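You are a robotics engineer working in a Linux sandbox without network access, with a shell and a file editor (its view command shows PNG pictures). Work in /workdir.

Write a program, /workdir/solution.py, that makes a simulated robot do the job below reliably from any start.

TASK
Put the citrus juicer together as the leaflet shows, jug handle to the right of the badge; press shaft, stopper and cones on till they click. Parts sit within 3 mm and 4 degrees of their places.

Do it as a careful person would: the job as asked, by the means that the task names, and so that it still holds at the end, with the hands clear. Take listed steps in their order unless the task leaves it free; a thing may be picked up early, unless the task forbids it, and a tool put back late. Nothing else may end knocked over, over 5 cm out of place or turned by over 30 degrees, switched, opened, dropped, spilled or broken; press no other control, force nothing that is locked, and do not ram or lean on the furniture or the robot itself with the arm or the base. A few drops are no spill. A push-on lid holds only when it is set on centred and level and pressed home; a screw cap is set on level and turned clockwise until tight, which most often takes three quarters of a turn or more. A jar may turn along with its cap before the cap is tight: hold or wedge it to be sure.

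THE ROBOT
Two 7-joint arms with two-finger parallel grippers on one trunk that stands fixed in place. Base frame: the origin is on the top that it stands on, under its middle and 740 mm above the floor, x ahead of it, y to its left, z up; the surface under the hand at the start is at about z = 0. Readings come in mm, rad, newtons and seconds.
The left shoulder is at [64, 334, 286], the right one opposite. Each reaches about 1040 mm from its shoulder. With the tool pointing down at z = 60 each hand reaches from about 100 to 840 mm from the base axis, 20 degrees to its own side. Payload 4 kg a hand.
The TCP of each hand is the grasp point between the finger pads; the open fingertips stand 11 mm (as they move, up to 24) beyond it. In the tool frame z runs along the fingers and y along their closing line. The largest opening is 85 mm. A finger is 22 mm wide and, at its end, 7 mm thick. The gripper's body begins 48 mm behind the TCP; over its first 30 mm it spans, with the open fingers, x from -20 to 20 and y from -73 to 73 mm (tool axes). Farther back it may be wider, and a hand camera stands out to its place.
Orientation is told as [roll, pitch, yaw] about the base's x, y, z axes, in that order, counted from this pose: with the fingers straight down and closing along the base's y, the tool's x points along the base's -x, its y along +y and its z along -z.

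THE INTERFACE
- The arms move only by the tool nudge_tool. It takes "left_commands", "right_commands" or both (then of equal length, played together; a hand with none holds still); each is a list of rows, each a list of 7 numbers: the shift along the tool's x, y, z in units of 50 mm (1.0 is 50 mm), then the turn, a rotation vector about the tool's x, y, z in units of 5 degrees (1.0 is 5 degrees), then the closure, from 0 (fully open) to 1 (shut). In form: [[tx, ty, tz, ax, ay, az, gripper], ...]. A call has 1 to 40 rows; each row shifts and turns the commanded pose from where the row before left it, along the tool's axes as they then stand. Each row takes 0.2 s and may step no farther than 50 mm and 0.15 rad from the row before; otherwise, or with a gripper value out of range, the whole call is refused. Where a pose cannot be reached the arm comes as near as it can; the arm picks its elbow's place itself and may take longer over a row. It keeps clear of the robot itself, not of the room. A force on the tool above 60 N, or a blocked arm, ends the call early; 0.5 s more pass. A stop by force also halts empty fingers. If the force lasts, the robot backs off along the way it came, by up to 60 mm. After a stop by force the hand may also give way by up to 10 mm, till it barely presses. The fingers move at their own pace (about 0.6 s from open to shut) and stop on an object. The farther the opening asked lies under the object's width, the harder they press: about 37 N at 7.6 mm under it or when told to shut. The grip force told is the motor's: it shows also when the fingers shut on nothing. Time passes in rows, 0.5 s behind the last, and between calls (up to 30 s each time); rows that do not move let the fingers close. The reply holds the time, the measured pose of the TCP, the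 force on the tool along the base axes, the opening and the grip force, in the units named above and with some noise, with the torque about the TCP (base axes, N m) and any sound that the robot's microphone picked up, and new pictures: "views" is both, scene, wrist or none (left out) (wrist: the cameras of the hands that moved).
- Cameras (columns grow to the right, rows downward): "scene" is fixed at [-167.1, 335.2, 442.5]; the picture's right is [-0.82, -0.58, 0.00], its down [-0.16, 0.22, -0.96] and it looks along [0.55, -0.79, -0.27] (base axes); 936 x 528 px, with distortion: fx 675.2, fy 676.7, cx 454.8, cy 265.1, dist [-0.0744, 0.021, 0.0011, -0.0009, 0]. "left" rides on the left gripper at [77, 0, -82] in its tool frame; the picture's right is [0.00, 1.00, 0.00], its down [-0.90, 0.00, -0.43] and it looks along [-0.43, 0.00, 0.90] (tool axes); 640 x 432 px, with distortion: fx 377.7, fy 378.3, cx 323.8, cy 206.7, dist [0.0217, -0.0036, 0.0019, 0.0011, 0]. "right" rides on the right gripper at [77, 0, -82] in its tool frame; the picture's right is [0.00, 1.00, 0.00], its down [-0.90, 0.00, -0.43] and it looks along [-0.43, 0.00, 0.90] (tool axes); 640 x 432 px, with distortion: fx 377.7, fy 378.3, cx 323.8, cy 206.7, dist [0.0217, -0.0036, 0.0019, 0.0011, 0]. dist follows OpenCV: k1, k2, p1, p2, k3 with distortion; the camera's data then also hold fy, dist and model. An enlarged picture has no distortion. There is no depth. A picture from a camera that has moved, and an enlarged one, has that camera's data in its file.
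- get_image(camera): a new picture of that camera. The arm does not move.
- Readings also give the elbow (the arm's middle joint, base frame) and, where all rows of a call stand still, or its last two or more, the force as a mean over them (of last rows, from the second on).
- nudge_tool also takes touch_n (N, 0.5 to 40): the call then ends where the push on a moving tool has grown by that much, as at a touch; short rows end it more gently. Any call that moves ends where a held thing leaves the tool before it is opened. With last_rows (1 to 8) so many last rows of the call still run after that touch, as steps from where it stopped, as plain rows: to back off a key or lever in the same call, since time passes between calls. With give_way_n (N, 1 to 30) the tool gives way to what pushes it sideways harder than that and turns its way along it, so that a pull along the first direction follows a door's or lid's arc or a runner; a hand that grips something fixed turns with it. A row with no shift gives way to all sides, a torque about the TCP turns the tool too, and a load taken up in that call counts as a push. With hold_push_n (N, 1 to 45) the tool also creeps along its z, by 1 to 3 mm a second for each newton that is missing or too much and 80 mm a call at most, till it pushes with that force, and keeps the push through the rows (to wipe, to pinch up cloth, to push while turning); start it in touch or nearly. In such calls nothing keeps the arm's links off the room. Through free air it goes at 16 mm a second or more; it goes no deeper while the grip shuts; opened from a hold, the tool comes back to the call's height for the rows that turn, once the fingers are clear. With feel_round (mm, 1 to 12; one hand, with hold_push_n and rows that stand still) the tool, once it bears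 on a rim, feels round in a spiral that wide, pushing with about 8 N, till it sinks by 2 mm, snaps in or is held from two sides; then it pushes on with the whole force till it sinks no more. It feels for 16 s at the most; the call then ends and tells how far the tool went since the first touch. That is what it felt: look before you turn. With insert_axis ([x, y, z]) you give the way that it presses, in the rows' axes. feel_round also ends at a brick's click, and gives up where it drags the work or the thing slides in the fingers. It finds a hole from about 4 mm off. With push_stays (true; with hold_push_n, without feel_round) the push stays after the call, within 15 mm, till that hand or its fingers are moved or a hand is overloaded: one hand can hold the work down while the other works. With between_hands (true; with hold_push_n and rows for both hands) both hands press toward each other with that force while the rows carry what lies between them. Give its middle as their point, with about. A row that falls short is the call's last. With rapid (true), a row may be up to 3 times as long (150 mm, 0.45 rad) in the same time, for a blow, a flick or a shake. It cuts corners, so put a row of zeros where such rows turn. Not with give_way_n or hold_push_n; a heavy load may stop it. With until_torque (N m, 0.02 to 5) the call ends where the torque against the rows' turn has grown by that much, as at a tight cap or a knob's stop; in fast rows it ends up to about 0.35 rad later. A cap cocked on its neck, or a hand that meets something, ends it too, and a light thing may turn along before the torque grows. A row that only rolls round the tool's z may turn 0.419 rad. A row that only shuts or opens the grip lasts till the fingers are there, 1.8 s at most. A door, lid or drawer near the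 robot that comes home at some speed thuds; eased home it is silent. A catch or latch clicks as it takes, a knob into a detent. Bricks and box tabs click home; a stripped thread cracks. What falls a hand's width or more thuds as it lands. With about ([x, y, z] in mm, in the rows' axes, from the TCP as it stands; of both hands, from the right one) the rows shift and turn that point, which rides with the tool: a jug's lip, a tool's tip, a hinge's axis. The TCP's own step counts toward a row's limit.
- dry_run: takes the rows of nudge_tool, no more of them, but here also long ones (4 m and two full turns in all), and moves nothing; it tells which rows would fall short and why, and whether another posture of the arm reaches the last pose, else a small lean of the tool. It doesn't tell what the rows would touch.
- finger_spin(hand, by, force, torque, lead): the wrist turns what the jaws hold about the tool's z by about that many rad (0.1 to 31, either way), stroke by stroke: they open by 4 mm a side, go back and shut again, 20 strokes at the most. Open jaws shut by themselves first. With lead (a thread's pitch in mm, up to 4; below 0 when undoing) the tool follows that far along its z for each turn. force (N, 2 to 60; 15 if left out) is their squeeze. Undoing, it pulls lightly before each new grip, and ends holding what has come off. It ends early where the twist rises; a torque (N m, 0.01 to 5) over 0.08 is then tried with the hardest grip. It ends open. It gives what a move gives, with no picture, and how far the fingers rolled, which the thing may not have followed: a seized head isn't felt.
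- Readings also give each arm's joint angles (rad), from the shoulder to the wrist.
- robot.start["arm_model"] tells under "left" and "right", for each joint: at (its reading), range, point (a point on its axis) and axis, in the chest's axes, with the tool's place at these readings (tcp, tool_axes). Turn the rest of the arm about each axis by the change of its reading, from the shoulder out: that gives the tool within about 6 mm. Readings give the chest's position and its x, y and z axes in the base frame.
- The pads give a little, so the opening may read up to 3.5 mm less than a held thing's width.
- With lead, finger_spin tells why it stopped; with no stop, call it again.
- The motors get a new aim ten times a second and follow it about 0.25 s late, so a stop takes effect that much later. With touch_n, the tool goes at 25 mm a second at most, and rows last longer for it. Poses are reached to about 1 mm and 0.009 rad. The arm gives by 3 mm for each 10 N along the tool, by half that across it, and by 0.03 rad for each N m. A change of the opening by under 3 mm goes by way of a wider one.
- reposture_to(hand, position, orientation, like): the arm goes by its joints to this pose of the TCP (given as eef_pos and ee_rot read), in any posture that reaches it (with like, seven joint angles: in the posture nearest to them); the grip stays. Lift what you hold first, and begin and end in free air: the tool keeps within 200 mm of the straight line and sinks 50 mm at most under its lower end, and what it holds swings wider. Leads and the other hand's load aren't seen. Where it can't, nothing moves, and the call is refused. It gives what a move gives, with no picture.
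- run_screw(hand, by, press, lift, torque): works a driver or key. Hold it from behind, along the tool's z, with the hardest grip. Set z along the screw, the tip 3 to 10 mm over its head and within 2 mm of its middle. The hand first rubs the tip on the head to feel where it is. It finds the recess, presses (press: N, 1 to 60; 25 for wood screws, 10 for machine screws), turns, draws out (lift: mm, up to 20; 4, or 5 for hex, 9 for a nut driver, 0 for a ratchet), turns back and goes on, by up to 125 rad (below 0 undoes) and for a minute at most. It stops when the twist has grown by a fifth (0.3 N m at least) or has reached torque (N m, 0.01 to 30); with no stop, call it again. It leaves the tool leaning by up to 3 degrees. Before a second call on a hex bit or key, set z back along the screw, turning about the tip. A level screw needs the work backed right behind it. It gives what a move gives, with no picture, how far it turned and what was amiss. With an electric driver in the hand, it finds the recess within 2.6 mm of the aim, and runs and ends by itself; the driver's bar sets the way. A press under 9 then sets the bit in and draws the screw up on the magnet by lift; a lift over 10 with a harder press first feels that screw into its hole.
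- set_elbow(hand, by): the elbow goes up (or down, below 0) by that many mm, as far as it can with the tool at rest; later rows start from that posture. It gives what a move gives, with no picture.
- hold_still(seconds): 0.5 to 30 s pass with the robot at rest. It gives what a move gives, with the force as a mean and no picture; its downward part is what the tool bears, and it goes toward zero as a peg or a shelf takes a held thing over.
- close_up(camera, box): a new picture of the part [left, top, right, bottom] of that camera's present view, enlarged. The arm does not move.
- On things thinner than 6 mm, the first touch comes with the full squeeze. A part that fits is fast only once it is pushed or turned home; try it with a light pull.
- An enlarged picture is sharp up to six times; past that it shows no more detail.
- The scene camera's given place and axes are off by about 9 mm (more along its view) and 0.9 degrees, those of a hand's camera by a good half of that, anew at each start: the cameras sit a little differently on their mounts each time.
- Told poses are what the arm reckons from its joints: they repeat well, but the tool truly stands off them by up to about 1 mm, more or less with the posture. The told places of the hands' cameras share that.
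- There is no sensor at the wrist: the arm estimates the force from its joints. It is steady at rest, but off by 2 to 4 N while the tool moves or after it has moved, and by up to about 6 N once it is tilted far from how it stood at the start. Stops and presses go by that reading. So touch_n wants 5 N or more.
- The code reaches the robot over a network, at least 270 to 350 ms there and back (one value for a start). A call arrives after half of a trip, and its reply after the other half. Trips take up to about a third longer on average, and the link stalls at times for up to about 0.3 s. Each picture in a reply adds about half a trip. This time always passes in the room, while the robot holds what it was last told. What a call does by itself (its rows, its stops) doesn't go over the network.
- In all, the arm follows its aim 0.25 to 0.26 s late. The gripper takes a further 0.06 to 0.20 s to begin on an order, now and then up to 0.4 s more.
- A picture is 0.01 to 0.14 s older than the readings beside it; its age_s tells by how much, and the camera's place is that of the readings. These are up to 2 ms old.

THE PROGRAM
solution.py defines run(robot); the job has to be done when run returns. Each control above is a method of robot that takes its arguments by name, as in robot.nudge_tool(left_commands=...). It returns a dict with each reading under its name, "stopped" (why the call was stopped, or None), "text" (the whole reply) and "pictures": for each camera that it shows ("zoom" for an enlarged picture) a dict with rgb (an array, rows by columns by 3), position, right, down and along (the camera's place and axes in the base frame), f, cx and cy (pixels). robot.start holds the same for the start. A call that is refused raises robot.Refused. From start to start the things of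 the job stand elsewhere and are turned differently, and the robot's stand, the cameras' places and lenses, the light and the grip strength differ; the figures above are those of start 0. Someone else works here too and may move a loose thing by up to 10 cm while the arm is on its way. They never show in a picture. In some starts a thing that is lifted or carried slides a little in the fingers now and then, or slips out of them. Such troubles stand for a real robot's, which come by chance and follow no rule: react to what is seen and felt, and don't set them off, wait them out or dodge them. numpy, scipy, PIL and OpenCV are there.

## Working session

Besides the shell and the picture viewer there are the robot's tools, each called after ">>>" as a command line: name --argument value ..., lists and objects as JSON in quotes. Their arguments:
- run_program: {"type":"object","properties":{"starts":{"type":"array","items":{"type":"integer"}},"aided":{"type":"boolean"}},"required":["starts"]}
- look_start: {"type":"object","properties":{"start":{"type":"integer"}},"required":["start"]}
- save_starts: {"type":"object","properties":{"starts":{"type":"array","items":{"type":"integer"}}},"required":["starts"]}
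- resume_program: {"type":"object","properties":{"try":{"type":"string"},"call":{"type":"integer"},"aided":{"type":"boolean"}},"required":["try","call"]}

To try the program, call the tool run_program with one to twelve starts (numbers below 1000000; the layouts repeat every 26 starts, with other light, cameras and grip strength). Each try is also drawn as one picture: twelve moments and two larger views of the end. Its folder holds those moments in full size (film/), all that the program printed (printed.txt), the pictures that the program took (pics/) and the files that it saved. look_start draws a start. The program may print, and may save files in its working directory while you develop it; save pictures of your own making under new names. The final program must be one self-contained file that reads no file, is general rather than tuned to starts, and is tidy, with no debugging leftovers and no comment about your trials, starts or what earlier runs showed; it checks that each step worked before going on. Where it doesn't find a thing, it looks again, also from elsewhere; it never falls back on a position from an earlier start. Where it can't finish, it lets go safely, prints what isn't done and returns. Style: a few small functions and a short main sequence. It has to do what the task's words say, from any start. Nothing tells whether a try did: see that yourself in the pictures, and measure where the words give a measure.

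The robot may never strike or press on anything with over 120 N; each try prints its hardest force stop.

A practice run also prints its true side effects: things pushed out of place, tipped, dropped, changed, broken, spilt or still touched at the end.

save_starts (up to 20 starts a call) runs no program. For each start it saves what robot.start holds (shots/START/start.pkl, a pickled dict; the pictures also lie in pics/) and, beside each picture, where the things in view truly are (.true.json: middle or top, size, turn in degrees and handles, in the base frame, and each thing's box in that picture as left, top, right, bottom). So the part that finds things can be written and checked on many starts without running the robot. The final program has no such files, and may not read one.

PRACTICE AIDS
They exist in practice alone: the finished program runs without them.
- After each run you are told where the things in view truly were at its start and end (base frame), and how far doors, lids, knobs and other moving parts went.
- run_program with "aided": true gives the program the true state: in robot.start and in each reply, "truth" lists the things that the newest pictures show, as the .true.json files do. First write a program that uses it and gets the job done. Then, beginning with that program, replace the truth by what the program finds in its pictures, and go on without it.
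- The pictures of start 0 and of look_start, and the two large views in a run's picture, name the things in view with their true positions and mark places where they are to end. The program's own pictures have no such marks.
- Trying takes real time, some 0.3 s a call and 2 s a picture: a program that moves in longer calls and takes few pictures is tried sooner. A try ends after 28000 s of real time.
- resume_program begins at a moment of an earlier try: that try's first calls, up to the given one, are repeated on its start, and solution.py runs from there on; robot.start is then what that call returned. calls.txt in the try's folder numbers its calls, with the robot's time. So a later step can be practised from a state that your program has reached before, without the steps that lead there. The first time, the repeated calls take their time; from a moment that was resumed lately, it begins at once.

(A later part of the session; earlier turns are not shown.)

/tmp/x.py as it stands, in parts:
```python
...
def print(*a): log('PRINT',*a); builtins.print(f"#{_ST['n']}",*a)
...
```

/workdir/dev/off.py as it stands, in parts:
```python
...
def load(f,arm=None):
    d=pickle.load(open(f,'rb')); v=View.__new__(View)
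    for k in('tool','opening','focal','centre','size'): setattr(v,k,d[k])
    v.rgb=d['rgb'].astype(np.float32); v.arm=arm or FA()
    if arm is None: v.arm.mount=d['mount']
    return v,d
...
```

```bash
cd /workdir && cat dev/dbg.py dev/e5.py dev/lg.sh dev/ed.py; ls runs | tail -30
```

```text
# ---- development wrappers (not part of the final program)
import pickle, time, sys, builtins, traceback
np.set_printoptions(suppress=True,precision=1,linewidth=220)
TR={}; _LOG=[]; _ST={'n':0,'depth':0}; _F=[]
def log(*a):
    if not _F: _F.append(open('log.txt','w'))
    builtins.print(' '*_ST['depth'],*a,file=_F[0],flush=True)
def print(*a): log('PRINT',*a); builtins.print(f"#{_ST['n']}",*a)
class Spy:
    def __init__(s,r):
        s._r=r; s.start=dict(r.start); s.Refused=r.Refused; s._t(r.start)
        if 'right' not in s.start['pictures']: s.start['pictures']={c:r.get_image(camera=c)['pictures'][c] for c in('left','right')}
    def _t(s,rep):
        for t in rep.get('truth') or []:
            o=TR.get(t['name']); TR[t['name']]=t
            if o and t['name'] not in('wooden leg','thumb nut') and t['name']!=_ST.get('held') and (norm(np.subtract(o['centre'],t['centre']))>4 or abs(o['tilt']-t['tilt'])>5): log('TRUTH moved',t['name'],o['centre'],o['yaw'],'->',t['centre'],t['yaw'],t['tilt'])
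            if t['name']==_ST.get('held') and _ST.get('open'): _ST['held']=None
    def __getattr__(s,k):
        f=getattr(s._r,k)
        def g(**a):
            _ST['n']+=1
            try: rep=f(**a)
            except s.Refused as e: log('REFUSED',k,e); raise
            s._t(rep)
            h=a.get('hand') or ('left' if 'left_commands' in a else 'right' if 'right_commands' in a else None)
            if not h and 'heard' in rep['text']: print('PICTURE HEARD',rep['text'][-100:])
            if h and h+'_eef_pos' in rep:
                if h+'_commands' in a:
                    _ST['open']=a[h+'_commands'][-1][6]<1
                    if not _ST['open']: _ST['held']=_ST.get('part')
                opt={x:y for x,y in a.items() if x not in('left_commands','right_commands','hand','position','orientation','like')}
                extra=[l for l in rep['text'].split('\n') if not l.startswith(('time','left_','right_','chest','left joints','right joints'))]
                if 'like' in a and np.abs(np.subtract(a['like'],rep[h+'_joint angles'])).max()>.3: extra.append(f"POSTURE {np.round(a['like'],2).tolist()} {rep[h+'_joint angles']}")
                if 'pop' in rep['text'] or 'thud' in rep['text']: print([e for e in extra if 'heard' in e],_ST.get('part'))
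                log(f"#{_ST['n']} t{rep['time']:.0f} {k[:3]} {h[0]}",rep[h+'_eef_pos'],np.degrees(rep[h+'_ee_rot']),'F',rep[h+'_ft_force'],'w',rep[h+'_width'],rep[h+'_gripper_force'],opt or '',[e.replace('the force on the tool changed by as much as was asked; the commanded pose now lies on the row\'s line, as far along as the tool got','TOUCH') for e in extra] or '')
            return rep
        return g
def tr(name):
    t=TR.get(name); return t and (t['centre'],t['yaw'],t['tilt'],t.get('foot_top_z'))
def err(name,pose):
    t=TR.get(name); p=next((p for p in STEPS if p.name==name),BASE)
    if t: return f"{moved(pose,(5.7*(p is JUG),0,p.shape.top/2))-t['centre']}"+(f" y{wrapped(heading(pose[:,0])-t['yaw'],p.period):.1f}" if p.period else '')+f" t{lean_of(pose):.1f}/{t['tilt']}"
def ps(p): return f'{p[:3,3]} {turn_of(p)}'
def shape_name(sh):
    return next((p.name for p in STEPS if sh in(p.shape,p.shape.core)),'juicer base')
_vinit=View.__init__
def _v(self,picture,arm):
    _vinit(self,picture,arm); self.n=_ST['n']
    d={k:x for k,x in self.__dict__.items() if k in('tool','opening','focal','centre','size')}
    pickle.dump(dict(d,mount=arm.mount,side=arm.side,T=dict(TR),wide='dist' in picture),open(f'v{self.n:03d}.pkl','wb'))
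    cv2.imwrite(f'v{self.n:03d}.png',np.uint8(np.round(self.rgb[...,::-1])))
View.__init__=_v
def _wrap(name,show=None,owner=None):
    f=getattr(owner,name) if owner else globals().get(name)
    if f is None: return
    def g(*a,**k):
        if not show:
            log('>',name,*[x.name if isinstance(x,Part) else x.side for x in a if isinstance(x,(Part,Arm))]); _ST['depth']+=1
            if name=='add_part': _ST['part']=a[1].name
        t=time.process_time()
        try: r=f(*a,**k)
        finally:
            if not show: _ST['depth']-=1
        if show: log(name,show(r,*a,**k),'(%.1fs)'%(time.process_time()-t))
        return r
    if owner: setattr(owner,name,g)
    else: globals()[name]=g
def _fit(r,view,shape,pose,frame,spread,others=()):
    pickle.dump((view.n,shape_name(shape),len(shape.solids),pose,r[0],frame,spread,view.arm.mount),open('fits.pkl','ab'))
    return f'v{view.n} {shape_name(shape)} {r[0][:3,3]} d {ps(inv(pose)@r[0])} sup {r[1]:.2f} e {edge_match(view,shape,r[0],np.zeros((1,3)),others)[0]:.2f} before {err(shape_name(shape),pose)} after {err(shape_name(shape),r[0])}'
_wrap('fit',_fit)
def _search(r,views,shape,pose,*a):
    t=TR.get(shape_name(shape))
    return f'v{views[-1].n} {shape_name(shape)} '+' | '.join(f"{p[:2,3]} {s:.2f} err {norm(p[:2,3]-t['centre'][:2]) if t else -1:.0f}" for p,s in sorted(r,key=lambda x:-x[1])[:2])
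_wrap('search',_search)
_wrap('facing',lambda r,views,part,*a:f'{heading(r[0][:,0]):.1f} {r[1]:.2f} T {tr(part.name)}')
_wrap('fit_mount',lambda r,arm,shape,s:f'{arm.side} {shape_name(shape)} {len(s)} views sup {[round(match_edges(v,shape,r,.8)[3],2).item() for v,_ in s]} {(inv(MOUNT)@arm.mount)[:3,3]} {turn_of(inv(MOUNT)@arm.mount).round(2).tolist()}')
_wrap('find_leaflet',lambda r,*a:f"{ps(r[0]@shift(96.5))} {r[1]:.2f} T {tr('juicer leaflet')}")
_wrap('plan',lambda r,b,p:f"{r[0].side} tilt {180-lean_of(r[1]):.0f} r {r[0].distance(b.places[p]):.0f} stopover {None if r[2] is None else r[2][:2,3]}")
_sl=Arm.slide
def _slide(self,*a,**k):
    r=_sl(self,*a,**k)
    if not is_near(self.pose,self.aim,1.2,.7): log('   off',(self.pose-self.aim)[:3,3],turn_of(inv(self.aim)@self.pose))
    return r
Arm.slide=_slide
def _sight(r,arm,view,*a):
    t=TR.get(arm.load.name); p=view.tool@arm.hold
    d=view.tool[:3,:3].T@(t['centre']-moved(p,(5.7*(arm.load is JUG),0,arm.load.shape.top/2)))
    y=wrapped(t['yaw']-heading(p[:,0]),arm.load.period) if arm.load.period else 0
    if norm(d)>2.8 or t['tilt']>1 or abs(y)>2: print('SLIDE',arm.load.name,d,t['tilt'],round(y))
    pickle.dump((view.n,arm.load.name,arm.hold),open('holds.pkl','ab'))
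    return f"v{view.n} true slide {d} tilt {t['tilt']} yaw {y:.1f}"
_wrap('sight_load',_sight)
_wrap('note_table',lambda r,b,*a:f'{b.front} {b.back} {b.right}',Bench)
_wrap('choose_home',lambda r,b,a:f'{a.side} {a.bearing(a.home):.0f}',Bench)
for _n in 'add_part hunt calibrate find_badge pick check_hold set_down insert is_seated press sight_seat press_home release free_hand take_off'.split(): _wrap(_n)
_run=run
def run(robot):
    t=time.process_time()
    try: _run(Spy(robot))
    except Exception as e: log(traceback.format_exc()); print('CRASH',repr(e))
    log('cpu %.0f'%(time.process_time()-t))
    b=TR.get('juicer base')
    if b:
        B=shift(*b['centre'][:2])@turn(z=b['yaw']); bad=[]
        for p in STEPS:
            t=TR.get(p.name)
            if not t: continue
            d=moved(inv(B),t['centre'])-p.seat-(5.7*(p is JUG),0,p.shape.top/2); y=wrapped(t['yaw']-b['yaw'],p.period) if p.period else 0
            log('END',p.name,d,y,t['tilt'])
            if norm(d)>2.5 or abs(y)>2 or t['tilt']>2: bad.append(p.name.split()[-1]+f' {norm(d):.1f} {y:.0f} {t["tilt"]}')
        print('BAD' if bad else 'ALL GOOD',bad[:2])
def _run(robot):
    arms=[Arm(robot,'left'),Arm(robot,'right')]; rng=np.random.default_rng(1)
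    arm=arms[0]; arm.closure=1.0; arm.play([np.array([0,0,-25,0,0,0])]); arm.aim=arm.pose
    for arm in arms:
        if arm.side=='right':
            arms[0].travel(arms[0].aloft(-50)); arms[0].travel(arms[0].aloft(60)); arm.travel(arm.aloft(20,100)); arm.travel(shift(211,129,400)@turn(z=160)@DOWN); arm.grip(0)
        for mode in (90,180):
          for i in range(8):
            if arm.pops: return
            C=shift(*(np.array([211.,129.2])+rng.normal(0,.4,2)),210.8); b=arm.bearing(C)
            on=C@turn(z=b+mode+rng.uniform(0,10))@DOWN; arm.travel(shift(z=15)@on); p=arm.pops
            pivot=shift(*arm.shoulder)@turn(z=b); P=[]
            for d in np.arange(-3,2.1,.4):
                arm.slide(pivot@turn(y=np.degrees(d/arm.distance(on)))@inv(pivot)@on if mode=='arc' else shift(z=-d)@on,step=1)
                if d>-1.5: P.append(moved(turn(z=-b),(arm.pose-on)[:3,3]))
            P=np.array(P); f=arm.force[2]; q=arm.pops
            up=pivot@turn(y=-min(8,np.degrees(42/arm.distance(on))))@inv(pivot)@arm.aim; arm.play([change_between(arm.aim,up)]); arm.aim=up
            builtins.print(f'{arm.side[0]}{mode}:{f}'+'P'*(q-p)+'L'*(arm.pops-q),end=' ')
#!/bin/bash
# lg.sh run from-regex [lines]
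sed -n "/$2/,\$p" /workdir/runs/$1/log.txt | grep -v -e 'wooden leg' -e 'thumb nut' | head -${3:-40} | sed 's/  */ /g; s/\[ /[/g; s/ \]/]/g; s/ t0.0\/0//g; s/ ([0-9.]*s)$//; s/ before .* after/ err/; s/stopped in row//; s/(right hand)//;s/(left hand)//' | cut -c1-200
def sub(f,*pairs):
    s=open(f).read()
    for a,b in pairs:
        assert a in s,(f,a)
        s=s.replace(a,b)
    open(f,'w').write(s)
def cut(f,a,b,new):
    s=open(f).read(); i=s.index(a); j=s.index(b,i) if b else len(s); open(f,'w').write(s[:i]+new+s[j:])
023_start1
024_start0
024_start1
024_start2
024_start3
025_start0
026_start0
027_start2
027_start3
027_start4
027_start5
027_start7
027_start8
028_start0
029_start17
029_start2
029_start21
029_start3
029_start4
029_start5
030_start3
031_start3
032_start3
033_start3
034_start3
035_start3
036_start3
037_start3
038_start3
039_start3
```

```bash
cd /workdir && for r in 030 031 032 033 034 035 036 037 038 039; do echo "== $r"; ls runs/${r}_start3 | grep -v '^v[0-9]' | tr '\n' ' '; echo; grep -h -e heard runs/${r}_start3/log.txt | cut -c1-170 | head -5; done; ls -la --time-style=full-iso dev/e*.py
```

```text
== 030
calls.txt film film.png log.txt pics printed.txt solution.py 
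 PRINT ['heard: pop'] None
 #6 t673 nud l [210.5, 130.0, 210.6] [ 0.  -0.1 84.4] F [0.3, -0.6, 1.0] w 0.0 32.4  ['heard: pop']
== 031
calls.txt film film.png log.txt pics printed.txt solution.py 
 PRINT ['heard: pop'] None
 #3 t670 nud l [211.2, 129.2, 211.1] [-0.1 -0.2 47.6] F [0.4, 0.7, 0.5] w 0.0 31.9  ['heard: pop']
== 032
calls.txt film film.png log.txt pics printed.txt solution.py 
 #25 t201 nud l [210.8, 129.7, 215.4] [-0.2  0.2 37.1] F [-0.3, 0.5, 0.7] w 0.0 30.1  ['heard: pop']
 #38 t217 nud l [211.5, 129.0, 190.3] [ 0.   0.1 37. ] F [0.1, 1.5, 3.7] w 0.0 29.9  ['heard: snap']
 #52 t234 nud l [210.9, 129.9, 189.8] [ 0.   0.1 37. ] F [-1.2, 0.4, 3.1] w 0.0 30.4  ['heard: pop']
 #53 t235 nud l [210.5, 129.9, 215.0] [ 0.   0.1 37. ] F [1.1, -0.9, -0.2] w 0.0 29.9  ['heard: snap']
 #134 t328 nud l [210.6, 129.3, 189.8] [ -0.1   0.  126.9] F [-0.3, -0.8, 3.5] w 0.0 29.8  ['heard: pop']
== 033
calls.txt film film.png log.txt pics printed.txt solution.py 
 #52 t222 nud l [210.9, 129.6, 190.4] [-0.2  0.2 37. ] F [0.5, 0.5, 4.2] w 0.0 30.1  ['heard: snap']
 #88 t253 nud l [210.6, 130.7, 190.0] [ 0.   0.1 37. ] F [-0.7, -0.5, 3.3] w 0.0 30.0  ['heard: pop']
 #90 t255 nud l [210.9, 129.5, 215.0] [ 0.   0.1 37. ] F [0.9, -0.4, -0.4] w 0.0 29.8  ['heard: snap']
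== 034
calls.txt film film.png log.txt pics printed.txt solution.py 
 #13 t683 nud l [211.0, 130.0, 210.6] [-0.1 -0.1 38.4] F [0.0, -0.4, 3.2] w 0.0 32.2  ['heard: pop']
== 035
calls.txt film film.png log.txt pics printed.txt solution.py 
 #16 t686 nud l [211.3, 130.4, 236.1] [-0.1  0.  38.4] F [-0.1, 0.1, 0.0] w 0.0 32.2  ['heard: pop']
== 036
calls.txt film film.png log.txt pics printed.txt solution.py 
 #30 t702 nud l [210.7, 129.0, 210.5] [ 0.   0.  41.1] F [0.5, -1.3, 4.2] w 0.0 32.4  ['heard: pop']
== 037
calls.txt film film.png log.txt pics printed.txt solution.py 
== 038
calls.txt film film.png log.txt pics printed.txt solution.py 
 PRINT ['heard: pop'] None
 #17 t691 nud l [208.4, 127.3, 210.8] [  0.1  -0.1 111.7] F [-0.4, -0.6, 5.4] w 0.0 32.0  ['heard: pop']
== 039
calls.txt film film.png log.txt pics printed.txt solution.py 
 PRINT ['heard: pop'] None
 #1 t667 nud l [210.1, 130.1, 234.0] [ 0.  -0.1 84.4] F [-0.2, 0.1, 0.1] w 0.0 32.0  ['heard: pop']
-rw-r--r-- 1 agent agent 1847 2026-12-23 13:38:32.130586081 +0000 dev/e1.py
-rw-r--r-- 1 agent agent 3521 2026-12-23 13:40:56.318592163 +0000 dev/e2.py
-rw-r--r-- 1 agent agent  621 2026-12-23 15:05:52.406807107 +0000 dev/e3.py
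-rw-r--r-- 1 agent agent  526 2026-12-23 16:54:06.927081035 +0000 dev/e4.py
-rw-r--r-- 1 agent agent 1272 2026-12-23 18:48:08.201084753 +0000 dev/e5.py
-rw-r--r-- 1 agent agent  843 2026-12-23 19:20:38.290845895 +0000 dev/e6.py
-rw-r--r-- 1 agent agent  264 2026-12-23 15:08:58.439922378 +0000 dev/ed.py
```

```bash
cd /workdir && for r in runs/02[4-9]_start*; do echo "== $r"; grep -B3 -A1 -h 'heard.*snap' $r/log.txt | grep '#' | awk '{ $1=$1; print }' | sed 's/.*nud \(.\) \[\([^]]*\)\].*F \(\[[^]]*\]\).*\(snap\|pop\).*/\2 \3 \4/; s/.*nud \(.\) \[\([^]]*\)\].*F \(\[[^]]*\]\).*/\2 \3/' | awk '{printf "%s/%s%s ", $3, $6, $7; if (NR%5==0) print ""}'; echo; done 2>/dev/null | head -70
```

```text
== runs/024_start0
rep/-660.2,204.4] 204.9/0.1] 190.3/0.4]snap rep/-583.5,177.1] 176.9/0.1] 
162.2/1.1]snap rep/-660.4,224.9] 225.3/-0.1] 210.4/1.6]pop rep/-660.8,240.6] 
240.8/0.3] 227.0/0.7]snap 
== runs/024_start1
rep/-175.5,205.0] 204.7/-0.7] 190.2/0.6]snap rep/-175.6,204.9] 205.2/-0.3] 
189.9/1.9]snap 
== runs/024_start2

== runs/024_start3

== runs/025_start0

== runs/026_start0
211.4/1.7] 210.8/0.7]snap 
== runs/027_start2

== runs/027_start3

== runs/027_start4
190.6/3.0] 190.5/3.9] 189.6/5.1]snap 204.7/-0.8] 163.3/-0.4] 
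162.7/1.1] 162.7/1.4] 161.7/-0.5]snap 176.8/-0.7] 190.2/0.0] 
189.5/1.1] 189.5/1.1] 189.6/4.0]snap 204.8/-1.2] 189.3/0.3] 
189.5/0.2] 189.5/0.1] 189.8/2.9]snap 211.0/3.9] 211.0/4.0] 
210.3/3.9]snap 225.7/-0.3] 227.6/0.6] 227.6/0.3] 227.3/1.6] 
226.7/0.2]snap 241.6/-1.5] 
== runs/027_start5

== runs/027_start7
190.8/2.6] 190.7/3.2] 190.7/3.3] 189.9/3.8]snap 204.9/-0.1] 
162.9/0.0] 163.0/-0.1] 163.0/-0.1] 162.2/0.5]snap 176.8/-0.1] 
211.4/3.0] 211.4/3.2] 210.5/3.4]snap 225.8/-3.3] 228.0/1.0] 
227.5/2.9] 227.4/2.6] 226.6/2.8]snap 241.3/-1.2] 
== runs/027_start8
190.9/3.4] 190.9/3.3] 190.2/4.1]snap 204.6/-0.9] 163.2/-0.3] 
163.2/-0.4] 163.2/-0.3] 162.1/-0.3]snap 177.6/-1.7] 211.5/2.0] 
211.4/2.5] 210.6/3.2]snap 225.4/-0.8] 228.0/0.3] 227.7/1.9] 
227.7/1.9] 226.9/1.0]snap 241.0/-1.2] 
== runs/028_start0

== runs/029_start17
190.8/0.5] 190.8/0.8] 190.0/1.5]snap 204.6/-2.1] 
== runs/029_start2
191.5/3.9] 190.5/4.4]snap 205.0/-0.6] 
== runs/029_start21
191.1/2.1] 190.4/2.6]snap 163.3/2.1] 163.3/2.6] 163.1/3.6] 
162.1/1.8]snap 177.0/-0.4] 211.7/2.3] 211.5/3.5] 211.5/3.3] 
210.5/3.9]snap 
== runs/029_start3
191.1/3.3] 191.0/3.3] 190.0/4.4]snap 205.3/0.2] 162.5/1.4] 
162.5/1.3] 162.2/2.7] 161.2/0.8]snap 177.5/1.8] 211.4/3.1] 
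211.3/3.7] 210.7/5.8]snap 
== runs/029_start4
190.6/3.3] 190.6/3.3] 189.5/4.4]snap 204.7/-0.5] 163.2/0.0] 
162.7/1.6] 162.7/1.5] 161.7/0.9]snap 177.3/-1.5] 211.0/3.9] 
211.0/3.9] 210.1/3.7]snap 225.8/-2.4] 228.0/1.0] 227.5/1.8] 
227.5/1.8] 226.8/0.3]snap 241.0/0.2] 
== runs/029_start5
```

```bash
cd /workdir && for r in 030 031 033; do echo "== $r"; sed -n '/^def _run(robot)/,$p' runs/${r}_start3/solution.py; grep '#' runs/${r}_start3/log.txt | sed 's/  */ /g' | cut -c1-130 | head -$([ $r = 033 ] && echo 0 || echo 30); done
```

```text
== 030
def _run(robot):
    arm=Arm(robot,'left'); arm.closure=1.0
    robot.hold_still(seconds=2)
    arm.play(np.zeros((3,6)))
    v=arm.zoom(SMALL_CONE.shape,shift(211,129,147),10)
    for i in range(14): arm.play([np.array([0,0,-.2,0,0,0])])
    arm.play([np.array([0,0,-10,0,0,0])])
 #2 t670 nud l [210.9, 129.0, 210.7] [ 0. -0.1 84.4] F [0.2, -0.8, 4.8] w 0.0 29.6 
 #4 t671 nud l [210.9, 129.0, 210.7] [ 0. -0.1 84.4] F [-0.1, -1.1, 4.8] w 0.0 30.0 
 #5 t672 nud l [210.9, 129.0, 210.7] [ 0. -0.1 84.4] F [0.2, -0.9, 4.9] w 0.0 29.3 
 #6 t673 nud l [210.5, 130.0, 210.6] [ 0. -0.1 84.4] F [0.3, -0.6, 1.0] w 0.0 32.4 ['heard: pop']
 #7 t674 nud l [210.6, 129.9, 210.6] [ 0. -0.1 84.4] F [0.5, -0.4, 0.8] w 0.0 32.4 
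 #8 t675 nud l [210.6, 129.9, 210.6] [ 0. -0.1 84.4] F [0.5, -0.8, 1.0] w 0.0 32.3 
 #9 t676 nud l [210.6, 129.9, 210.6] [ 0. -0.1 84.4] F [1.0, -1.1, 1.0] w 0.0 31.7 
 #10 t677 nud l [210.6, 129.9, 210.6] [ 0. -0.1 84.4] F [1.1, -0.8, 0.8] w 0.0 32.0 
 #11 t678 nud l [210.9, 129.4, 211.0] [ 0. -0.1 84.4] F [1.1, -0.8, 0.8] w 0.0 32.3 
 #12 t679 nud l [210.9, 129.5, 211.5] [ 0. -0.1 84.4] F [0.7, -1.5, 0.7] w 0.0 31.9 
 #13 t680 nud l [210.9, 129.5, 211.4] [ 0. -0.1 84.4] F [0.5, -1.7, 1.2] w 0.0 32.2 
 #14 t681 nud l [210.9, 129.5, 211.4] [ 0. -0.1 84.4] F [0.3, -1.5, 1.4] w 0.0 32.2 
 #15 t682 nud l [210.7, 129.4, 212.3] [ 0. -0.1 84.4] F [0.7, -0.1, 1.8] w 0.0 32.2 
 #16 t683 nud l [210.7, 129.4, 212.2] [ 0. -0.1 84.4] F [0.6, -0.2, 1.7] w 0.0 31.8 
 #17 t684 nud l [210.7, 129.4, 212.2] [ 0. -0.1 84.4] F [0.5, -0.1, 1.5] w 0.0 32.0 
 #18 t685 nud l [210.5, 129.9, 222.5] [ 0. -0.1 84.4] F [0.2, 0.0, 0.3] w 0.0 32.0 
== 031
def _run(robot):
    arm=Arm(robot,'left'); arm.closure=1.0
    arm.play([np.array([0,0,-25,0,0,0])])
    print('lift',arm.pops); arm.aim=arm.pose
    rng=np.random.default_rng(0); H=20
    for depth in (0,1,2,3,4,5):
        out=[]
        for i in range(8):
            if arm.pops: break
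            on=shift(*(np.array([211.,129.2])+rng.normal(0,.4,2)),210.9-depth)@turn(z=84+rng.uniform(-40,40))@DOWN
            arm.travel(shift(z=H)@on)
            arm.play([np.array([0,0,H,0,0,0])])
            p,f,a=(arm.pose-on)[:3,3],arm.force[2],arm.pops
            arm.play([np.array([0,0,-H,0,0,0])])
            out.append(f'{f:.0f}'+('P' if a else 'L' if arm.pops else ''))
        print(depth,*out)
 #1 t667 nud l [210.2, 130.0, 234.3] [-0.1 0. 84.4] F [-0.3, -0.2, 0.1] w 0.0 32.0 
 #2 t670 rep l [211.1, 129.7, 230.9] [-0.1 -0.2 47.5] F [0.8, -0.4, 0.5] w 0.0 32.3 
 #3 t670 nud l [211.2, 129.2, 211.1] [-0.1 -0.2 47.6] F [0.4, 0.7, 0.5] w 0.0 31.9 ['heard: pop']
 #4 t671 nud l [210.5, 130.0, 231.6] [-0.2 -0.2 47.6] F [1.0, 0.0, 0.1] w 0.0 32.1 
== 033
def _run(robot):
    arm=Arm(robot,'left'); C=shift(211.2,129.0,190.2); b=arm.bearing(C)
    def click():
        arm.grip(0); on=C@turn(z=b+90)@DOWN; arm.travel(shift(z=15)@on); s=arm.snaps
        for rise in np.arange(3,-6,-.4):
            arm.slide(shift(z=rise)@on,step=1)
            if arm.snaps>s: break
        arm.slide(shift(z=25)@on,step=30)
    def shot(tag):
        v=arm.zoom(SHAFT.shape,shift(211.2,129,62),10)
        log('SHOT',tag,v.n,moved(turn(z=-b),(arm.pose-C)[:3,3]),moved(turn(z=-b),arm.force),arm.pops,(arm.joints*1000).round().astype(int).tolist())
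    for sign in (1,-1,-1):
        while arm.pops>arm.snaps: click()
        on=C@turn(z=b+90)@DOWN; arm.travel(shift(z=15)@on); arm.grip(0); p=arm.pops
        for rise in np.arange(2,-1.3,-.4):
            arm.slide(shift(z=rise)@on,step=1)
            if rise>1.9 or rise<-1: shot('z')
        for d in np.arange(.4,4.1,.4):
            if arm.pops>p: break
            arm.slide(shift(*moved(turn(z=b),(sign*d,0,-1.2)))@on,step=1); shot(f'{sign*d:.1f}')
        arm.slide(shift(z=25)@on,step=30)
```

```bash
cd /workdir && dev/lg.sh 029_start3 '#274 ' 75; cat runs/029_start3/printed.txt | tail -20
```

```text
 #274 t652 rep l [211.5, 129.5, 225.4] [0. -0.2 84.4] F [1.0, -0.6, 0.4] w 85.3 0.0 
 #275 t654 nud l [210.6, 129.6, 225.3] [0. -0.1 84.4] F [0.5, 0.0, 0.5] w 0.0 31.8 
 #276 t658 nud l [210.8, 129.2, 212.3] [0. -0.1 84.4] F [1.2, -0.8, 0.9] w 0.0 32.1 
 #277 t659 nud l [210.8, 129.2, 212.6] [0. -0.1 84.4] F [0.8, -1.1, 1.4] w 0.0 32.3 
 #278 t660 nud l [210.8, 129.1, 211.8] [0. -0.1 84.4] F [0.8, 0.1, 1.4] w 0.0 32.2 
 #279 t661 nud l [210.8, 129.2, 211.8] [0. -0.1 84.4] F [0.9, 0.0, 1.4] w 0.0 32.2 
 #280 t662 nud l [211.0, 129.1, 211.4] [0. -0.1 84.4] F [0.8, -0.3, 2.7] w 0.0 29.6 
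 #281 t663 nud l [210.9, 129.1, 211.4] [0. -0.1 84.4] F [1.0, 0.0, 3.1] w 0.0 29.6 
 #282 t664 nud l [211.0, 129.0, 211.3] [0. -0.1 84.4] F [0.3, 0.2, 3.7] w 0.0 29.5 
 off [0.2 -0.5 1.3] [-0. -0.1 -0.1]
 #283 t665 nud l [211.1, 128.9, 210.7] [0. -0.1 84.4] F [0.2, -1.0, 5.8] w 0.0 29.6 ['heard: snap']
 off [0.3 -0.6 1.1] [-0. -0.1 -0.1]
 PRINT ['heard: pop'] small reamer cone
 #284 t666 nud l [210.2, 129.5, 225.9] [0. -0.1 84.4] F [-0.4, -0.3, 1.3] w 0.0 32.2 ['heard: pop']
 #285 t668 nud l [210.1, 129.5, 225.7] [0. -0.1 84.4] F [0.0, 0.1, 0.0] w 85.3 0.1 
 > press spout stopper
 #286 t670 rep l [281.6, 161.2, 209.6] [0. -0.1 99.2] F [-0.6, -1.0, 1.1] w 85.3 0.2 
 #287 t672 rep l [280.9, 161.0, 177.2] [0. -0.1 99.2] F [1.1, -0.1, -0.1] w 85.3 0.0 
 TRUTH moved juice jug [206.0, 127.0, 97.0] -155.0 -> [209.0, 136.0, 111.0] -161.0 14
 TRUTH moved fine juice sieve [212.0, 130.0, 133.0] -123.0 -> [221.0, 146.0, 143.0] -136.0 14
 TRUTH moved pulp strainer [211.0, 130.0, 144.0] 130.0 -> [224.0, 150.0, 154.0] 112.0 14
 TRUTH moved pulp wiper [212.0, 130.0, 138.0] -156.0 -> [222.0, 148.0, 148.0] -178.0 14
 TRUTH moved drive shaft [212.0, 129.0, 114.0] -94.0 -> [218.0, 142.0, 125.0] -108.0 15
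 TRUTH moved spout stopper [282.0, 163.0, 127.0] 33.0 -> [291.0, 168.0, 122.0] 27.0 14
 TRUTH moved small reamer cone [212.0, 129.0, 167.0] -8.0 -> [227.0, 153.0, 176.0] -23.0 15
 #288 t674 nud l [281.2, 160.5, 178.3] [0.3 0.2 99.5] F [0.3, -2.3, 3.2] w 2.7 34.4 
 TRUTH moved fine juice sieve [221.0, 146.0, 143.0] -136.0 -> [227.0, 144.0, 144.0] -136.0 17
 TRUTH moved pulp strainer [224.0, 150.0, 154.0] 112.0 -> [231.0, 147.0, 155.0] 111.0 17
 TRUTH moved pulp wiper [222.0, 148.0, 148.0] -178.0 -> [228.0, 146.0, 150.0] -179.0 17
 TRUTH moved drive shaft [218.0, 142.0, 125.0] -108.0 -> [222.0, 141.0, 126.0] -108.0 18
 TRUTH moved spout stopper [291.0, 168.0, 122.0] 27.0 -> [295.0, 165.0, 118.0] 26.0 17
 #289 t677 nud l [287.5, 157.1, 174.4] [-0.6 0.8 99.3] F [6.5, -3.2, 22.8] w 3.1 34.2 
 TRUTH moved juice jug [212.0, 136.0, 112.0] -162.0 -> [198.0, 139.0, 117.0] -161.0 23
 TRUTH moved fine juice sieve [227.0, 144.0, 144.0] -136.0 -> [216.0, 148.0, 147.0] -134.0 23
 TRUTH moved pulp strainer [231.0, 147.0, 155.0] 111.0 -> [220.0, 152.0, 157.0] 113.0 23
 TRUTH moved pulp wiper [228.0, 146.0, 150.0] -179.0 -> [217.0, 150.0, 152.0] -178.0 23
 TRUTH moved drive shaft [222.0, 141.0, 126.0] -108.0 -> [209.0, 145.0, 130.0] -106.0 23
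 TRUTH moved spout stopper [295.0, 165.0, 118.0] 26.0 -> [280.0, 170.0, 114.0] 28.0 23
 #290 t678 nud l [277.3, 162.4, 170.3] [0.3 0.1 99.9] F [4.6, -5.9, 8.3] w 3.7 35.8 
 off [-3.7 1.2 -6.6] [-0.3 0.1 -0.5]
 TRUTH moved juice jug [198.0, 139.0, 117.0] -161.0 -> [203.0, 125.0, 103.0] -140.0 6
 TRUTH moved fine juice sieve [216.0, 148.0, 147.0] -134.0 -> [213.0, 129.0, 138.0] -113.0 6
 TRUTH moved pulp strainer [220.0, 152.0, 157.0] 113.0 -> [213.0, 129.0, 149.0] 135.0 6
 TRUTH moved pulp wiper [217.0, 150.0, 152.0] -178.0 -> [211.0, 129.0, 143.0] -155.0 6
 TRUTH moved drive shaft [209.0, 145.0, 130.0] -106.0 -> [209.0, 129.0, 122.0] -88.0 6
 TRUTH moved spout stopper [280.0, 170.0, 114.0] 28.0 -> [269.0, 179.0, 125.0] 48.0 6
 #291 t681 nud l [277.3, 162.5, 170.7] [0.8 0.2 100.1] F [0.6, -0.4, 0.7] w 85.3 0.0 
 > press small reamer cone
 #292 t683 rep l [280.8, 161.3, 210.2] [-0.2 0.1 99.5] F [0.8, -0.9, -0.3] w 85.3 0.0 
 #293 t684 rep l [210.7, 130.0, 225.7] [-0.3 0. 69.2] F [0.7, -0.5, 0.4] w 85.3 0.1 
 #294 t686 nud l [210.8, 129.1, 225.3] [-0.2 0. 69.3] F [0.6, -0.5, 0.3] w 0.0 31.5 
 #295 t690 nud l [211.9, 128.5, 217.8] [-0.6 0.1 69.4] F [2.8, 0.6, 13.5] w 0.0 31.9 
 off [1.1 -1. 5.4] [0.6 0.1 -0.1]
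 #296 t691 nud l [211.9, 128.5, 217.8] [-0.6 0.1 69.4] F [2.4, 0.4, 13.4] w 0.0 32.4 
 off [1.1 -1. 5.8] [0.6 0.1 -0.1]
 #297 t692 nud l [212.4, 128.5, 217.7] [-0.5 0.1 69.4] F [0.9, 0.6, 14.0] w 0.0 32.1 
 off [1.6 -1. 6.1] [0.5 0.1 -0.1]
 #298 t693 nud l [212.5, 128.6, 217.5] [-0.5 0.1 69.4] F [0.7, 0.4, 14.3] w 0.0 32.0 
 off [1.7 -0.9 6.3] [0.5 0.1 -0.1]
 #299 t694 nud l [212.5, 128.6, 217.5] [-0.5 0.1 69.4] F [0.7, 0.3, 14.3] w 0.0 32.2 
 off [1.7 -0.9 6.7] [0.5 0.1 -0.1]
 #300 t695 nud l [212.8, 128.6, 217.4] [-0.6 0.1 69.5] F [1.0, 0.7, 16.6] w 0.0 32.2 
 off [2. -0.9 7.] [0.6 0.1 -0.2]
 #301 t696 nud l [210.8, 129.0, 225.1] [0. 0.1 69.4] F [0.2, -0.2, -0.2] w 0.0 31.9 
 #302 t698 nud l [210.7, 129.0, 224.8] [0. 0. 69.4] F [-0.4, 0.2, -0.1] w 85.3 0.1 
 > press spout stopper
 #303 t700 rep l [281.6, 161.2, 209.9] [0.2 0.1 84.4] F [-0.5, -1.0, 0.9] w 85.3 0.1 
 #304 t701 rep l [281.3, 161.1, 176.6] [0.2 0. 84.3] F [0.4, 0.5, 1.1] w 85.3 0.1 
 TRUTH moved juice jug [203.0, 125.0, 103.0] -139.0 -> [201.0, 143.0, 121.0] -171.0 28
 TRUTH moved fine juice sieve [213.0, 129.0, 138.0] -112.0 -> [218.0, 158.0, 149.0] -147.0 28
 TRUTH moved pulp strainer [213.0, 129.0, 149.0] 136.0 -> [222.0, 164.0, 158.0] 102.0 28
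 TRUTH moved pulp wiper [212.0, 129.0, 143.0] -154.0 -> [220.0, 160.0, 154.0] 159.0 28
 TRUTH moved drive shaft [209.0, 129.0, 122.0] -88.0 -> [212.0, 151.0, 132.0] -124.0 28
 TRUTH moved spout stopper [269.0, 179.0, 125.0] 49.0 -> [287.0, 166.0, 116.0] 17.0 28
 TRUTH moved small reamer cone [214.0, 130.0, 174.0] -2.0 -> [228.0, 170.0, 178.0] -39.0 28
#284 ['heard: pop'] small reamer cone
#326 Setback: a catch does not click
#439 Setback: a catch does not click
#552 Setback: a catch does not click
#660 Setback: a catch does not click
#771 Setback: a catch does not click
#881 Setback: a catch does not click
#881 Giving up: too many setbacks. Not done: small reamer cone, large reamer cone, dust cover
#885 BAD ['jug 1.7 8 0', 'stopper 10.2 0 0']
```

```bash
cd /workdir && python - <<'E'
import pickle,glob
for r in ('029_start3','029_start21','033_start3'):
    last=None
    for f in sorted(glob.glob(f'runs/{r}/v*.pkl')):
        T=pickle.load(open(f,'rb'))['T']
        s=[(k.split()[0],{a:b for a,b in T[k].items() if a in('centre','tilt')}) for k in('drive shaft','small reamer cone') if k in T]
        if s!=last: print(r,f[-8:],s); last=s
print(T['drive shaft'])
E
```

```text
029_start3 v002.pkl [('drive', {'centre': [341.0, 409.0, 52.0], 'tilt': 0}), ('small', {'centre': [542.0, 373.0, 20.0], 'tilt': 0})]
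029_start3 v054.pkl [('drive', {'centre': [212.0, 130.0, 140.0], 'tilt': 0}), ('small', {'centre': [542.0, 373.0, 20.0], 'tilt': 0})]
029_start3 v058.pkl [('drive', {'centre': [212.0, 130.0, 117.0], 'tilt': 0}), ('small', {'centre': [542.0, 373.0, 20.0], 'tilt': 0})]
029_start3 v063.pkl [('drive', {'centre': [212.0, 130.0, 115.0], 'tilt': 0}), ('small', {'centre': [542.0, 373.0, 20.0], 'tilt': 0})]
029_start3 v078.pkl [('drive', {'centre': [212.0, 129.0, 114.0], 'tilt': 0}), ('small', {'centre': [542.0, 373.0, 20.0], 'tilt': 0})]
029_start3 v259.pkl [('drive', {'centre': [212.0, 129.0, 114.0], 'tilt': 0}), ('small', {'centre': [543.0, 372.0, 20.0], 'tilt': 0})]
029_start3 v263.pkl [('drive', {'centre': [212.0, 129.0, 114.0], 'tilt': 0}), ('small', {'centre': [212.0, 129.0, 204.0], 'tilt': 0})]
029_start3 v267.pkl [('drive', {'centre': [212.0, 129.0, 114.0], 'tilt': 0}), ('small', {'centre': [212.0, 130.0, 170.0], 'tilt': 0})]
029_start3 v272.pkl [('drive', {'centre': [212.0, 129.0, 114.0], 'tilt': 0}), ('small', {'centre': [212.0, 130.0, 168.0], 'tilt': 0})]
029_start3 v331.pkl [('drive', {'centre': [212.0, 131.0, 116.0], 'tilt': 2}), ('small', {'centre': [212.0, 133.0, 168.0], 'tilt': 2})]
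029_start3 v444.pkl [('drive', {'centre': [212.0, 130.0, 114.0], 'tilt': 0}), ('small', {'centre': [212.0, 130.0, 167.0], 'tilt': 0})]
029_start3 v557.pkl [('drive', {'centre': [211.0, 129.0, 114.0], 'tilt': 0}), ('small', {'centre': [211.0, 129.0, 167.0], 'tilt': 0})]
029_start3 v776.pkl [('drive', {'centre': [211.0, 128.0, 114.0], 'tilt': 0}), ('small', {'centre': [211.0, 128.0, 167.0], 'tilt': 0})]
029_start21 v002.pkl [('drive', {'centre': [260.0, 6.0, 52.0], 'tilt': 0}), ('small', {'centre': [113.0, 132.0, 20.0], 'tilt': 0})]
029_start21 v060.pkl [('drive', {'centre': [209.0, -246.0, 140.0], 'tilt': 0}), ('small', {'centre': [113.0, 132.0, 20.0], 'tilt': 0})]
029_start21 v061.pkl [('drive', {'centre': [209.0, -245.0, 140.0], 'tilt': 0}), ('small', {'centre': [113.0, 132.0, 20.0], 'tilt': 0})]
029_start21 v064.pkl [('drive', {'centre': [210.0, -245.0, 117.0], 'tilt': 0}), ('small', {'centre': [113.0, 132.0, 20.0], 'tilt': 0})]
029_start21 v069.pkl [('drive', {'centre': [210.0, -245.0, 115.0], 'tilt': 0}), ('small', {'centre': [113.0, 132.0, 20.0], 'tilt': 0})]
029_start21 v085.pkl [('drive', {'centre': [210.0, -245.0, 114.0], 'tilt': 0}), ('small', {'centre': [113.0, 132.0, 20.0], 'tilt': 0})]
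029_start21 v327.pkl [('drive', {'centre': [210.0, -245.0, 114.0], 'tilt': 0}), ('small', {'centre': [112.0, 132.0, 20.0], 'tilt': 0})]
029_start21 v334.pkl [('drive', {'centre': [210.0, -245.0, 114.0], 'tilt': 0}), ('small', {'centre': [193.0, 47.0, 20.0], 'tilt': 0})]
029_start21 v356.pkl [('drive', {'centre': [210.0, -245.0, 114.0], 'tilt': 0}), ('small', {'centre': [192.0, 48.0, 20.0], 'tilt': 0})]
029_start21 v360.pkl [('drive', {'centre': [210.0, -245.0, 114.0], 'tilt': 0}), ('small', {'centre': [210.0, -245.0, 204.0], 'tilt': 0})]
029_start21 v364.pkl [('drive', {'centre': [210.0, -245.0, 114.0], 'tilt': 0}), ('small', {'centre': [210.0, -245.0, 170.0], 'tilt': 0})]
029_start21 v369.pkl [('drive', {'centre': [210.0, -245.0, 114.0], 'tilt': 0}), ('small', {'centre': [210.0, -245.0, 168.0], 'tilt': 0})]
029_start21 v469.pkl [('drive', {'centre': [210.0, -245.0, 114.0], 'tilt': 0}), ('small', {'centre': [210.0, -245.0, 167.0], 'tilt': 0})]
029_start21 v583.pkl [('drive', {'centre': [211.0, -245.0, 114.0], 'tilt': 0}), ('small', {'centre': [211.0, -245.0, 167.0], 'tilt': 0})]
033_start3 v004.pkl [('drive', {'centre': [212.0, 129.0, 114.0], 'tilt': 0}), ('small', {'centre': [542.0, 373.0, 20.0], 'tilt': 0})]
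033_start3 v089.pkl [('drive', {'centre': [212.0, 130.0, 114.0], 'tilt': 0}), ('small', {'centre': [542.0, 373.0, 20.0], 'tilt': 0})]
{'name': 'drive shaft', 'centre': [212.0, 130.0, 114.0], 'size': [28.0, 28.0, 104.0], 'yaw': -94.0, 'tilt': 0, 'foot_top_z': [62.0, 166.0]}
```

```bash
cd /workdir && dev/lg.sh 029_start21 '#376 ' 170 | grep -v '^ off' | cut -c1-125 | sed 's/ t[0-9]* / /' | awk 'NR<75'; cat runs/029_start21/printed.txt; tail -5 runs/029_start21/calls.txt
```

```text
 #376 nud r [211.1, -245.9, 211.7] [-0.1 -0.1 155.4] F [0.5, -0.1, 2.3] w 0.0 19.2 
 #377 nud r [211.0, -245.6, 211.5] [-0.1 -0.1 155.4] F [0.4, -0.3, 3.5] w 0.0 19.2 
 #378 nud r [211.0, -245.6, 211.5] [-0.1 -0.1 155.4] F [0.4, -0.3, 3.3] w 0.0 18.9 
 #379 nud r [211.2, -245.5, 210.5] [-0.1 0. 155.4] F [0.4, 0.0, 3.9] w 0.0 14.7 ['heard: snap']
 PRINT ['heard: pop'] small reamer cone
 #380 nud r [210.6, -246.0, 225.2] [-0.1 0. 155.4] F [-0.4, -0.1, -0.6] w 0.0 18.9 ['heard: pop']
 #381 nud r [210.7, -245.9, 225.1] [-0.1 -0.1 155.4] F [-0.4, -0.3, -0.6] w 84.7 0.1 
 > press spout stopper
 #382 rep r [181.5, -626.1, 430.2] [-0.1 0.1 112.4] F [-0.9, 1.5, 0.6] w 84.7 0.1 ['POSTURE [-1.18, 0.02, -0.0, 1.45, -0
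 #383 rep l [151.6, -196.6, 176.2] [-0.3 0. 125.4] F [-0.4, -1.1, 0.3] w 85.1 0.1 
 #384 nud l [152.0, -196.3, 176.5] [-0.2 0. 125.5] F [-0.5, -1.3, 0.4] w 0.0 19.9 
 #385 nud l [151.7, -196.7, 163.3] [-0.2 0. 125.5] F [-0.3, 0.4, -0.5] w 0.0 19.9 
 #386 nud l [151.8, -196.9, 163.5] [-0.2 0. 125.5] F [0.2, 0.4, -0.2] w 0.0 20.3 
 #387 nud l [151.8, -196.8, 163.5] [-0.2 0. 125.5] F [0.1, 0.3, -0.6] w 0.0 20.3 
 #388 nud l [151.8, -196.5, 162.5] [-0.2 0. 125.5] F [-0.2, 0.7, -0.2] w 0.0 20.0 
 #389 nud l [151.8, -196.6, 162.6] [-0.2 0. 125.5] F [-0.4, 0.7, -0.6] w 0.0 20.4 
 #390 nud l [151.9, -196.6, 162.6] [-0.2 0. 125.5] F [-0.3, 0.9, -0.2] w 0.0 19.8 
 #391 nud l [151.9, -196.8, 162.3] [-0.1 0. 125.5] F [0.4, 0.2, 1.5] w 0.0 15.3 
 #392 nud l [151.9, -196.8, 162.3] [-0.1 0.1 125.5] F [0.2, -0.1, 1.7] w 0.0 15.2 
 #393 nud l [151.9, -196.8, 162.3] [-0.1 0. 125.5] F [0.0, 0.5, 2.5] w 0.0 15.2 
 #394 nud l [151.9, -196.8, 162.2] [-0.2 0. 125.5] F [0.0, 1.1, 4.0] w 0.0 14.9 
 #395 nud l [151.9, -196.8, 162.2] [-0.1 0. 125.5] F [0.3, 0.8, 4.1] w 0.0 14.9 
 #396 nud l [151.9, -196.8, 162.2] [-0.1 0. 125.5] F [0.3, 0.9, 4.0] w 0.0 15.2 
 #397 nud l [151.9, -196.8, 162.2] [-0.1 0. 125.5] F [0.1, 1.2, 5.8] w 0.0 15.1 
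 #398 nud l [151.8, -196.8, 162.2] [-0.1 0. 125.5] F [0.1, 1.3, 5.7] w 0.0 14.9 
 #399 nud l [151.8, -196.8, 162.2] [-0.1 0. 125.5] F [0.0, 2.2, 7.3] w 0.0 15.3 
 #400 nud l [151.8, -196.9, 162.2] [-0.1 0.1 125.5] F [-0.2, 1.5, 7.1] w 0.0 15.3 
 #401 nud l [151.8, -196.9, 162.2] [-0.1 0.1 125.5] F [0.1, 1.6, 7.1] w 0.0 15.4 
 #402 nud l [151.7, -196.9, 162.1] [-0.1 0.1 125.5] F [-0.1, 2.0, 9.1] w 0.0 14.9 
 #403 nud l [151.7, -196.9, 162.1] [-0.1 0.1 125.5] F [-0.2, 2.2, 8.9] w 0.0 15.4 
 #404 nud l [151.6, -196.9, 162.1] [-0.1 0.1 125.5] F [-0.1, 3.0, 10.3] w 0.0 15.3 
 #405 nud l [151.6, -196.9, 162.1] [-0.1 0.1 125.5] F [-0.2, 2.8, 10.3] w 0.0 15.1 
 #406 nud l [151.6, -197.0, 162.1] [-0.1 0.1 125.5] F [-0.4, 2.9, 10.4] w 0.0 15.2 
 #407 nud l [151.3, -196.8, 161.7] [0. 0.2 125.5] F [-1.3, 1.9, 11.6] w 0.0 14.7 
 #408 nud l [151.5, -196.4, 177.1] [-0.2 0. 125.5] F [0.8, -0.7, -0.5] w 0.0 20.1 
 #409 nud l [151.5, -196.3, 176.7] [-0.2 0. 125.5] F [0.4, -1.2, -0.7] w 84.7 0.1 
 > press small reamer cone
 #410 rep l [210.8, -245.5, 225.0] [-0.1 0. 110.5] F [-0.2, -0.9, -2.0] w 84.7 0.1 
 #411 nud l [211.0, -245.7, 225.3] [-0.1 0.1 110.1] F [0.2, -0.7, -0.6] w 0.0 20.1 
 #412 nud l [211.1, -245.7, 212.5] [-0.1 0. 110.1] F [0.2, -0.7, 0.7] w 0.0 19.9 
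 #413 nud l [211.1, -245.8, 212.1] [-0.1 0.1 110.1] F [0.3, -0.3, 0.8] w 0.0 19.6 
 #414 nud l [211.1, -245.7, 211.7] [-0.1 0.1 110.1] F [0.1, -0.7, 0.7] w 0.0 20.5 
 #415 nud l [211.1, -245.7, 211.7] [-0.1 0.1 110.1] F [0.1, -0.7, 0.6] w 0.0 20.0 
 #416 nud l [211.1, -245.9, 210.7] [-0.1 0.1 110.1] F [0.6, -0.7, 0.7] w 0.0 20.2 
 #417 nud l [211.1, -245.9, 210.7] [-0.1 0.1 110.1] F [0.6, -0.9, 0.9] w 0.0 19.9 
 #418 nud l [211.1, -246.0, 210.5] [-0.1 0.1 110.1] F [0.5, -0.7, 2.5] w 0.0 20.7 
 #419 nud l [211.1, -245.9, 210.5] [-0.1 0.1 110.1] F [0.7, -0.4, 2.7] w 0.0 20.3 
 #420 nud l [211.1, -245.9, 210.4] [-0.1 0.1 110.1] F [0.6, -0.3, 2.8] w 0.0 20.2 
 #421 nud l [211.1, -246.1, 210.3] [-0.1 0.1 110.1] F [0.4, -0.3, 4.0] w 0.0 20.5 
 #422 nud l [211.1, -246.1, 210.3] [-0.1 0.1 110.1] F [0.6, -0.2, 4.1] w 0.0 20.2 
 #423 nud l [211.1, -246.1, 210.3] [-0.1 0.1 110.1] F [0.9, -0.1, 3.8] w 0.0 20.4 
 #424 nud l [211.3, -246.3, 210.3] [-0.1 0.2 110.1] F [0.7, -0.4, 4.7] w 0.0 20.2 
 #425 nud l [211.2, -246.3, 210.3] [-0.1 0.2 110.1] F [0.7, -0.1, 5.1] w 0.0 15.2 
 #426 nud l [211.2, -246.3, 210.3] [-0.1 0.2 110.1] F [0.7, -0.2, 4.8] w 0.0 15.2 
 #427 nud l [211.3, -245.9, 210.3] [-0.1 0.3 110.1] F [0.2, -0.1, 6.2] w 0.0 14.7 
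 #428 nud l [211.3, -245.9, 210.3] [-0.1 0.3 110.1] F [0.5, -0.2, 6.4] w 0.0 15.1 
 #429 nud l [211.3, -246.7, 210.2] [-0.1 0.3 110.1] F [0.0, -0.1, 7.0] w 0.0 14.9 
 #430 nud l [211.4, -246.7, 210.2] [-0.1 0.3 110.1] F [0.2, 0.1, 7.5] w 0.0 15.1 
 #431 nud l [211.4, -246.7, 210.2] [-0.1 0.3 110.1] F [0.0, -0.2, 7.6] w 0.0 15.4 
 #432 nud l [210.8, -246.5, 210.1] [-0.1 0.4 110.1] F [0.0, 0.0, 9.6] w 0.0 15.4 
 #433 nud l [211.1, -246.6, 210.1] [-0.1 0.4 110.1] F [-0.1, -0.1, 9.1] w 0.0 15.2 
 #434 nud l [211.1, -246.6, 210.1] [-0.1 0.4 110.1] F [0.2, -0.2, 9.1] w 0.0 15.0 
 #435 nud l [211.0, -245.9, 225.7] [-0.1 0.1 110.1] F [0.0, -0.8, -2.5] w 0.0 20.3 
 #436 nud l [211.0, -245.8, 225.5] [-0.1 0.1 110.1] F [0.4, -0.5, -2.3] w 84.7 0.1 
 > press spout stopper
 #437 rep l [151.3, -196.1, 176.6] [0. -0.1 125.2] F [-1.2, -2.5, -0.8] w 84.7 0.0 
 #438 nud l [152.1, -196.5, 177.0] [0. -0.1 125.2] F [-0.8, -3.0, -1.3] w 0.0 14.0 
 #439 nud l [151.2, -196.2, 164.0] [0. -0.1 125.2] F [0.2, -1.6, -0.1] w 0.0 13.7 
 #440 nud l [151.3, -196.3, 164.2] [0. -0.1 125.2] F [0.4, -1.6, 0.0] w 0.0 13.8 
 #441 nud l [151.3, -196.2, 163.0] [0. -0.1 125.2] F [0.0, -1.7, -0.6] w 0.0 13.6 
 #442 nud l [151.3, -196.3, 163.2] [0. -0.1 125.2] F [-0.3, -1.9, -0.3] w 0.0 13.5 
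 #443 nud l [151.4, -196.2, 162.2] [0. -0.1 125.2] F [-0.3, -1.5, -0.1] w 0.0 14.7 
 #444 nud l [151.4, -196.2, 162.2] [0. -0.1 125.2] F [-0.3, -1.3, -0.2] w 0.0 15.2 
 #445 nud l [151.4, -196.2, 162.2] [0. -0.1 125.2] F [-0.5, -1.7, -0.4] w 0.0 14.7 
#106 Setback: the juice jug is not where it was
#153 Setback: the spout stopper is not where it was
#246 Setback: there is no free way for the hand
#329 ['heard: thud'] small reamer cone
#329 Setback: stopped (right hand): the held thing left the tool; the commanded pose is now the measured one
#380 ['heard: pop'] small reamer cone
#463 Setback: a catch does not click
#577 Setback: a catch does not click
#689 Setback: a catch does not click
#804 Setback: a catch does not click
#916 Setback: a catch does not click
#916 Giving up: too many setbacks. Not done: small reamer cone, large reamer cone, dust cover
#920 BAD ['wiper 2.0 3 0', 'cone 427.7 0 0']
916 1678.1 s nudge_tool
917 1679.7 s nudge_tool
918 1681.2 s nudge_tool
919 1682.7 s nudge_tool
920 1685.7 s reposture_to
```

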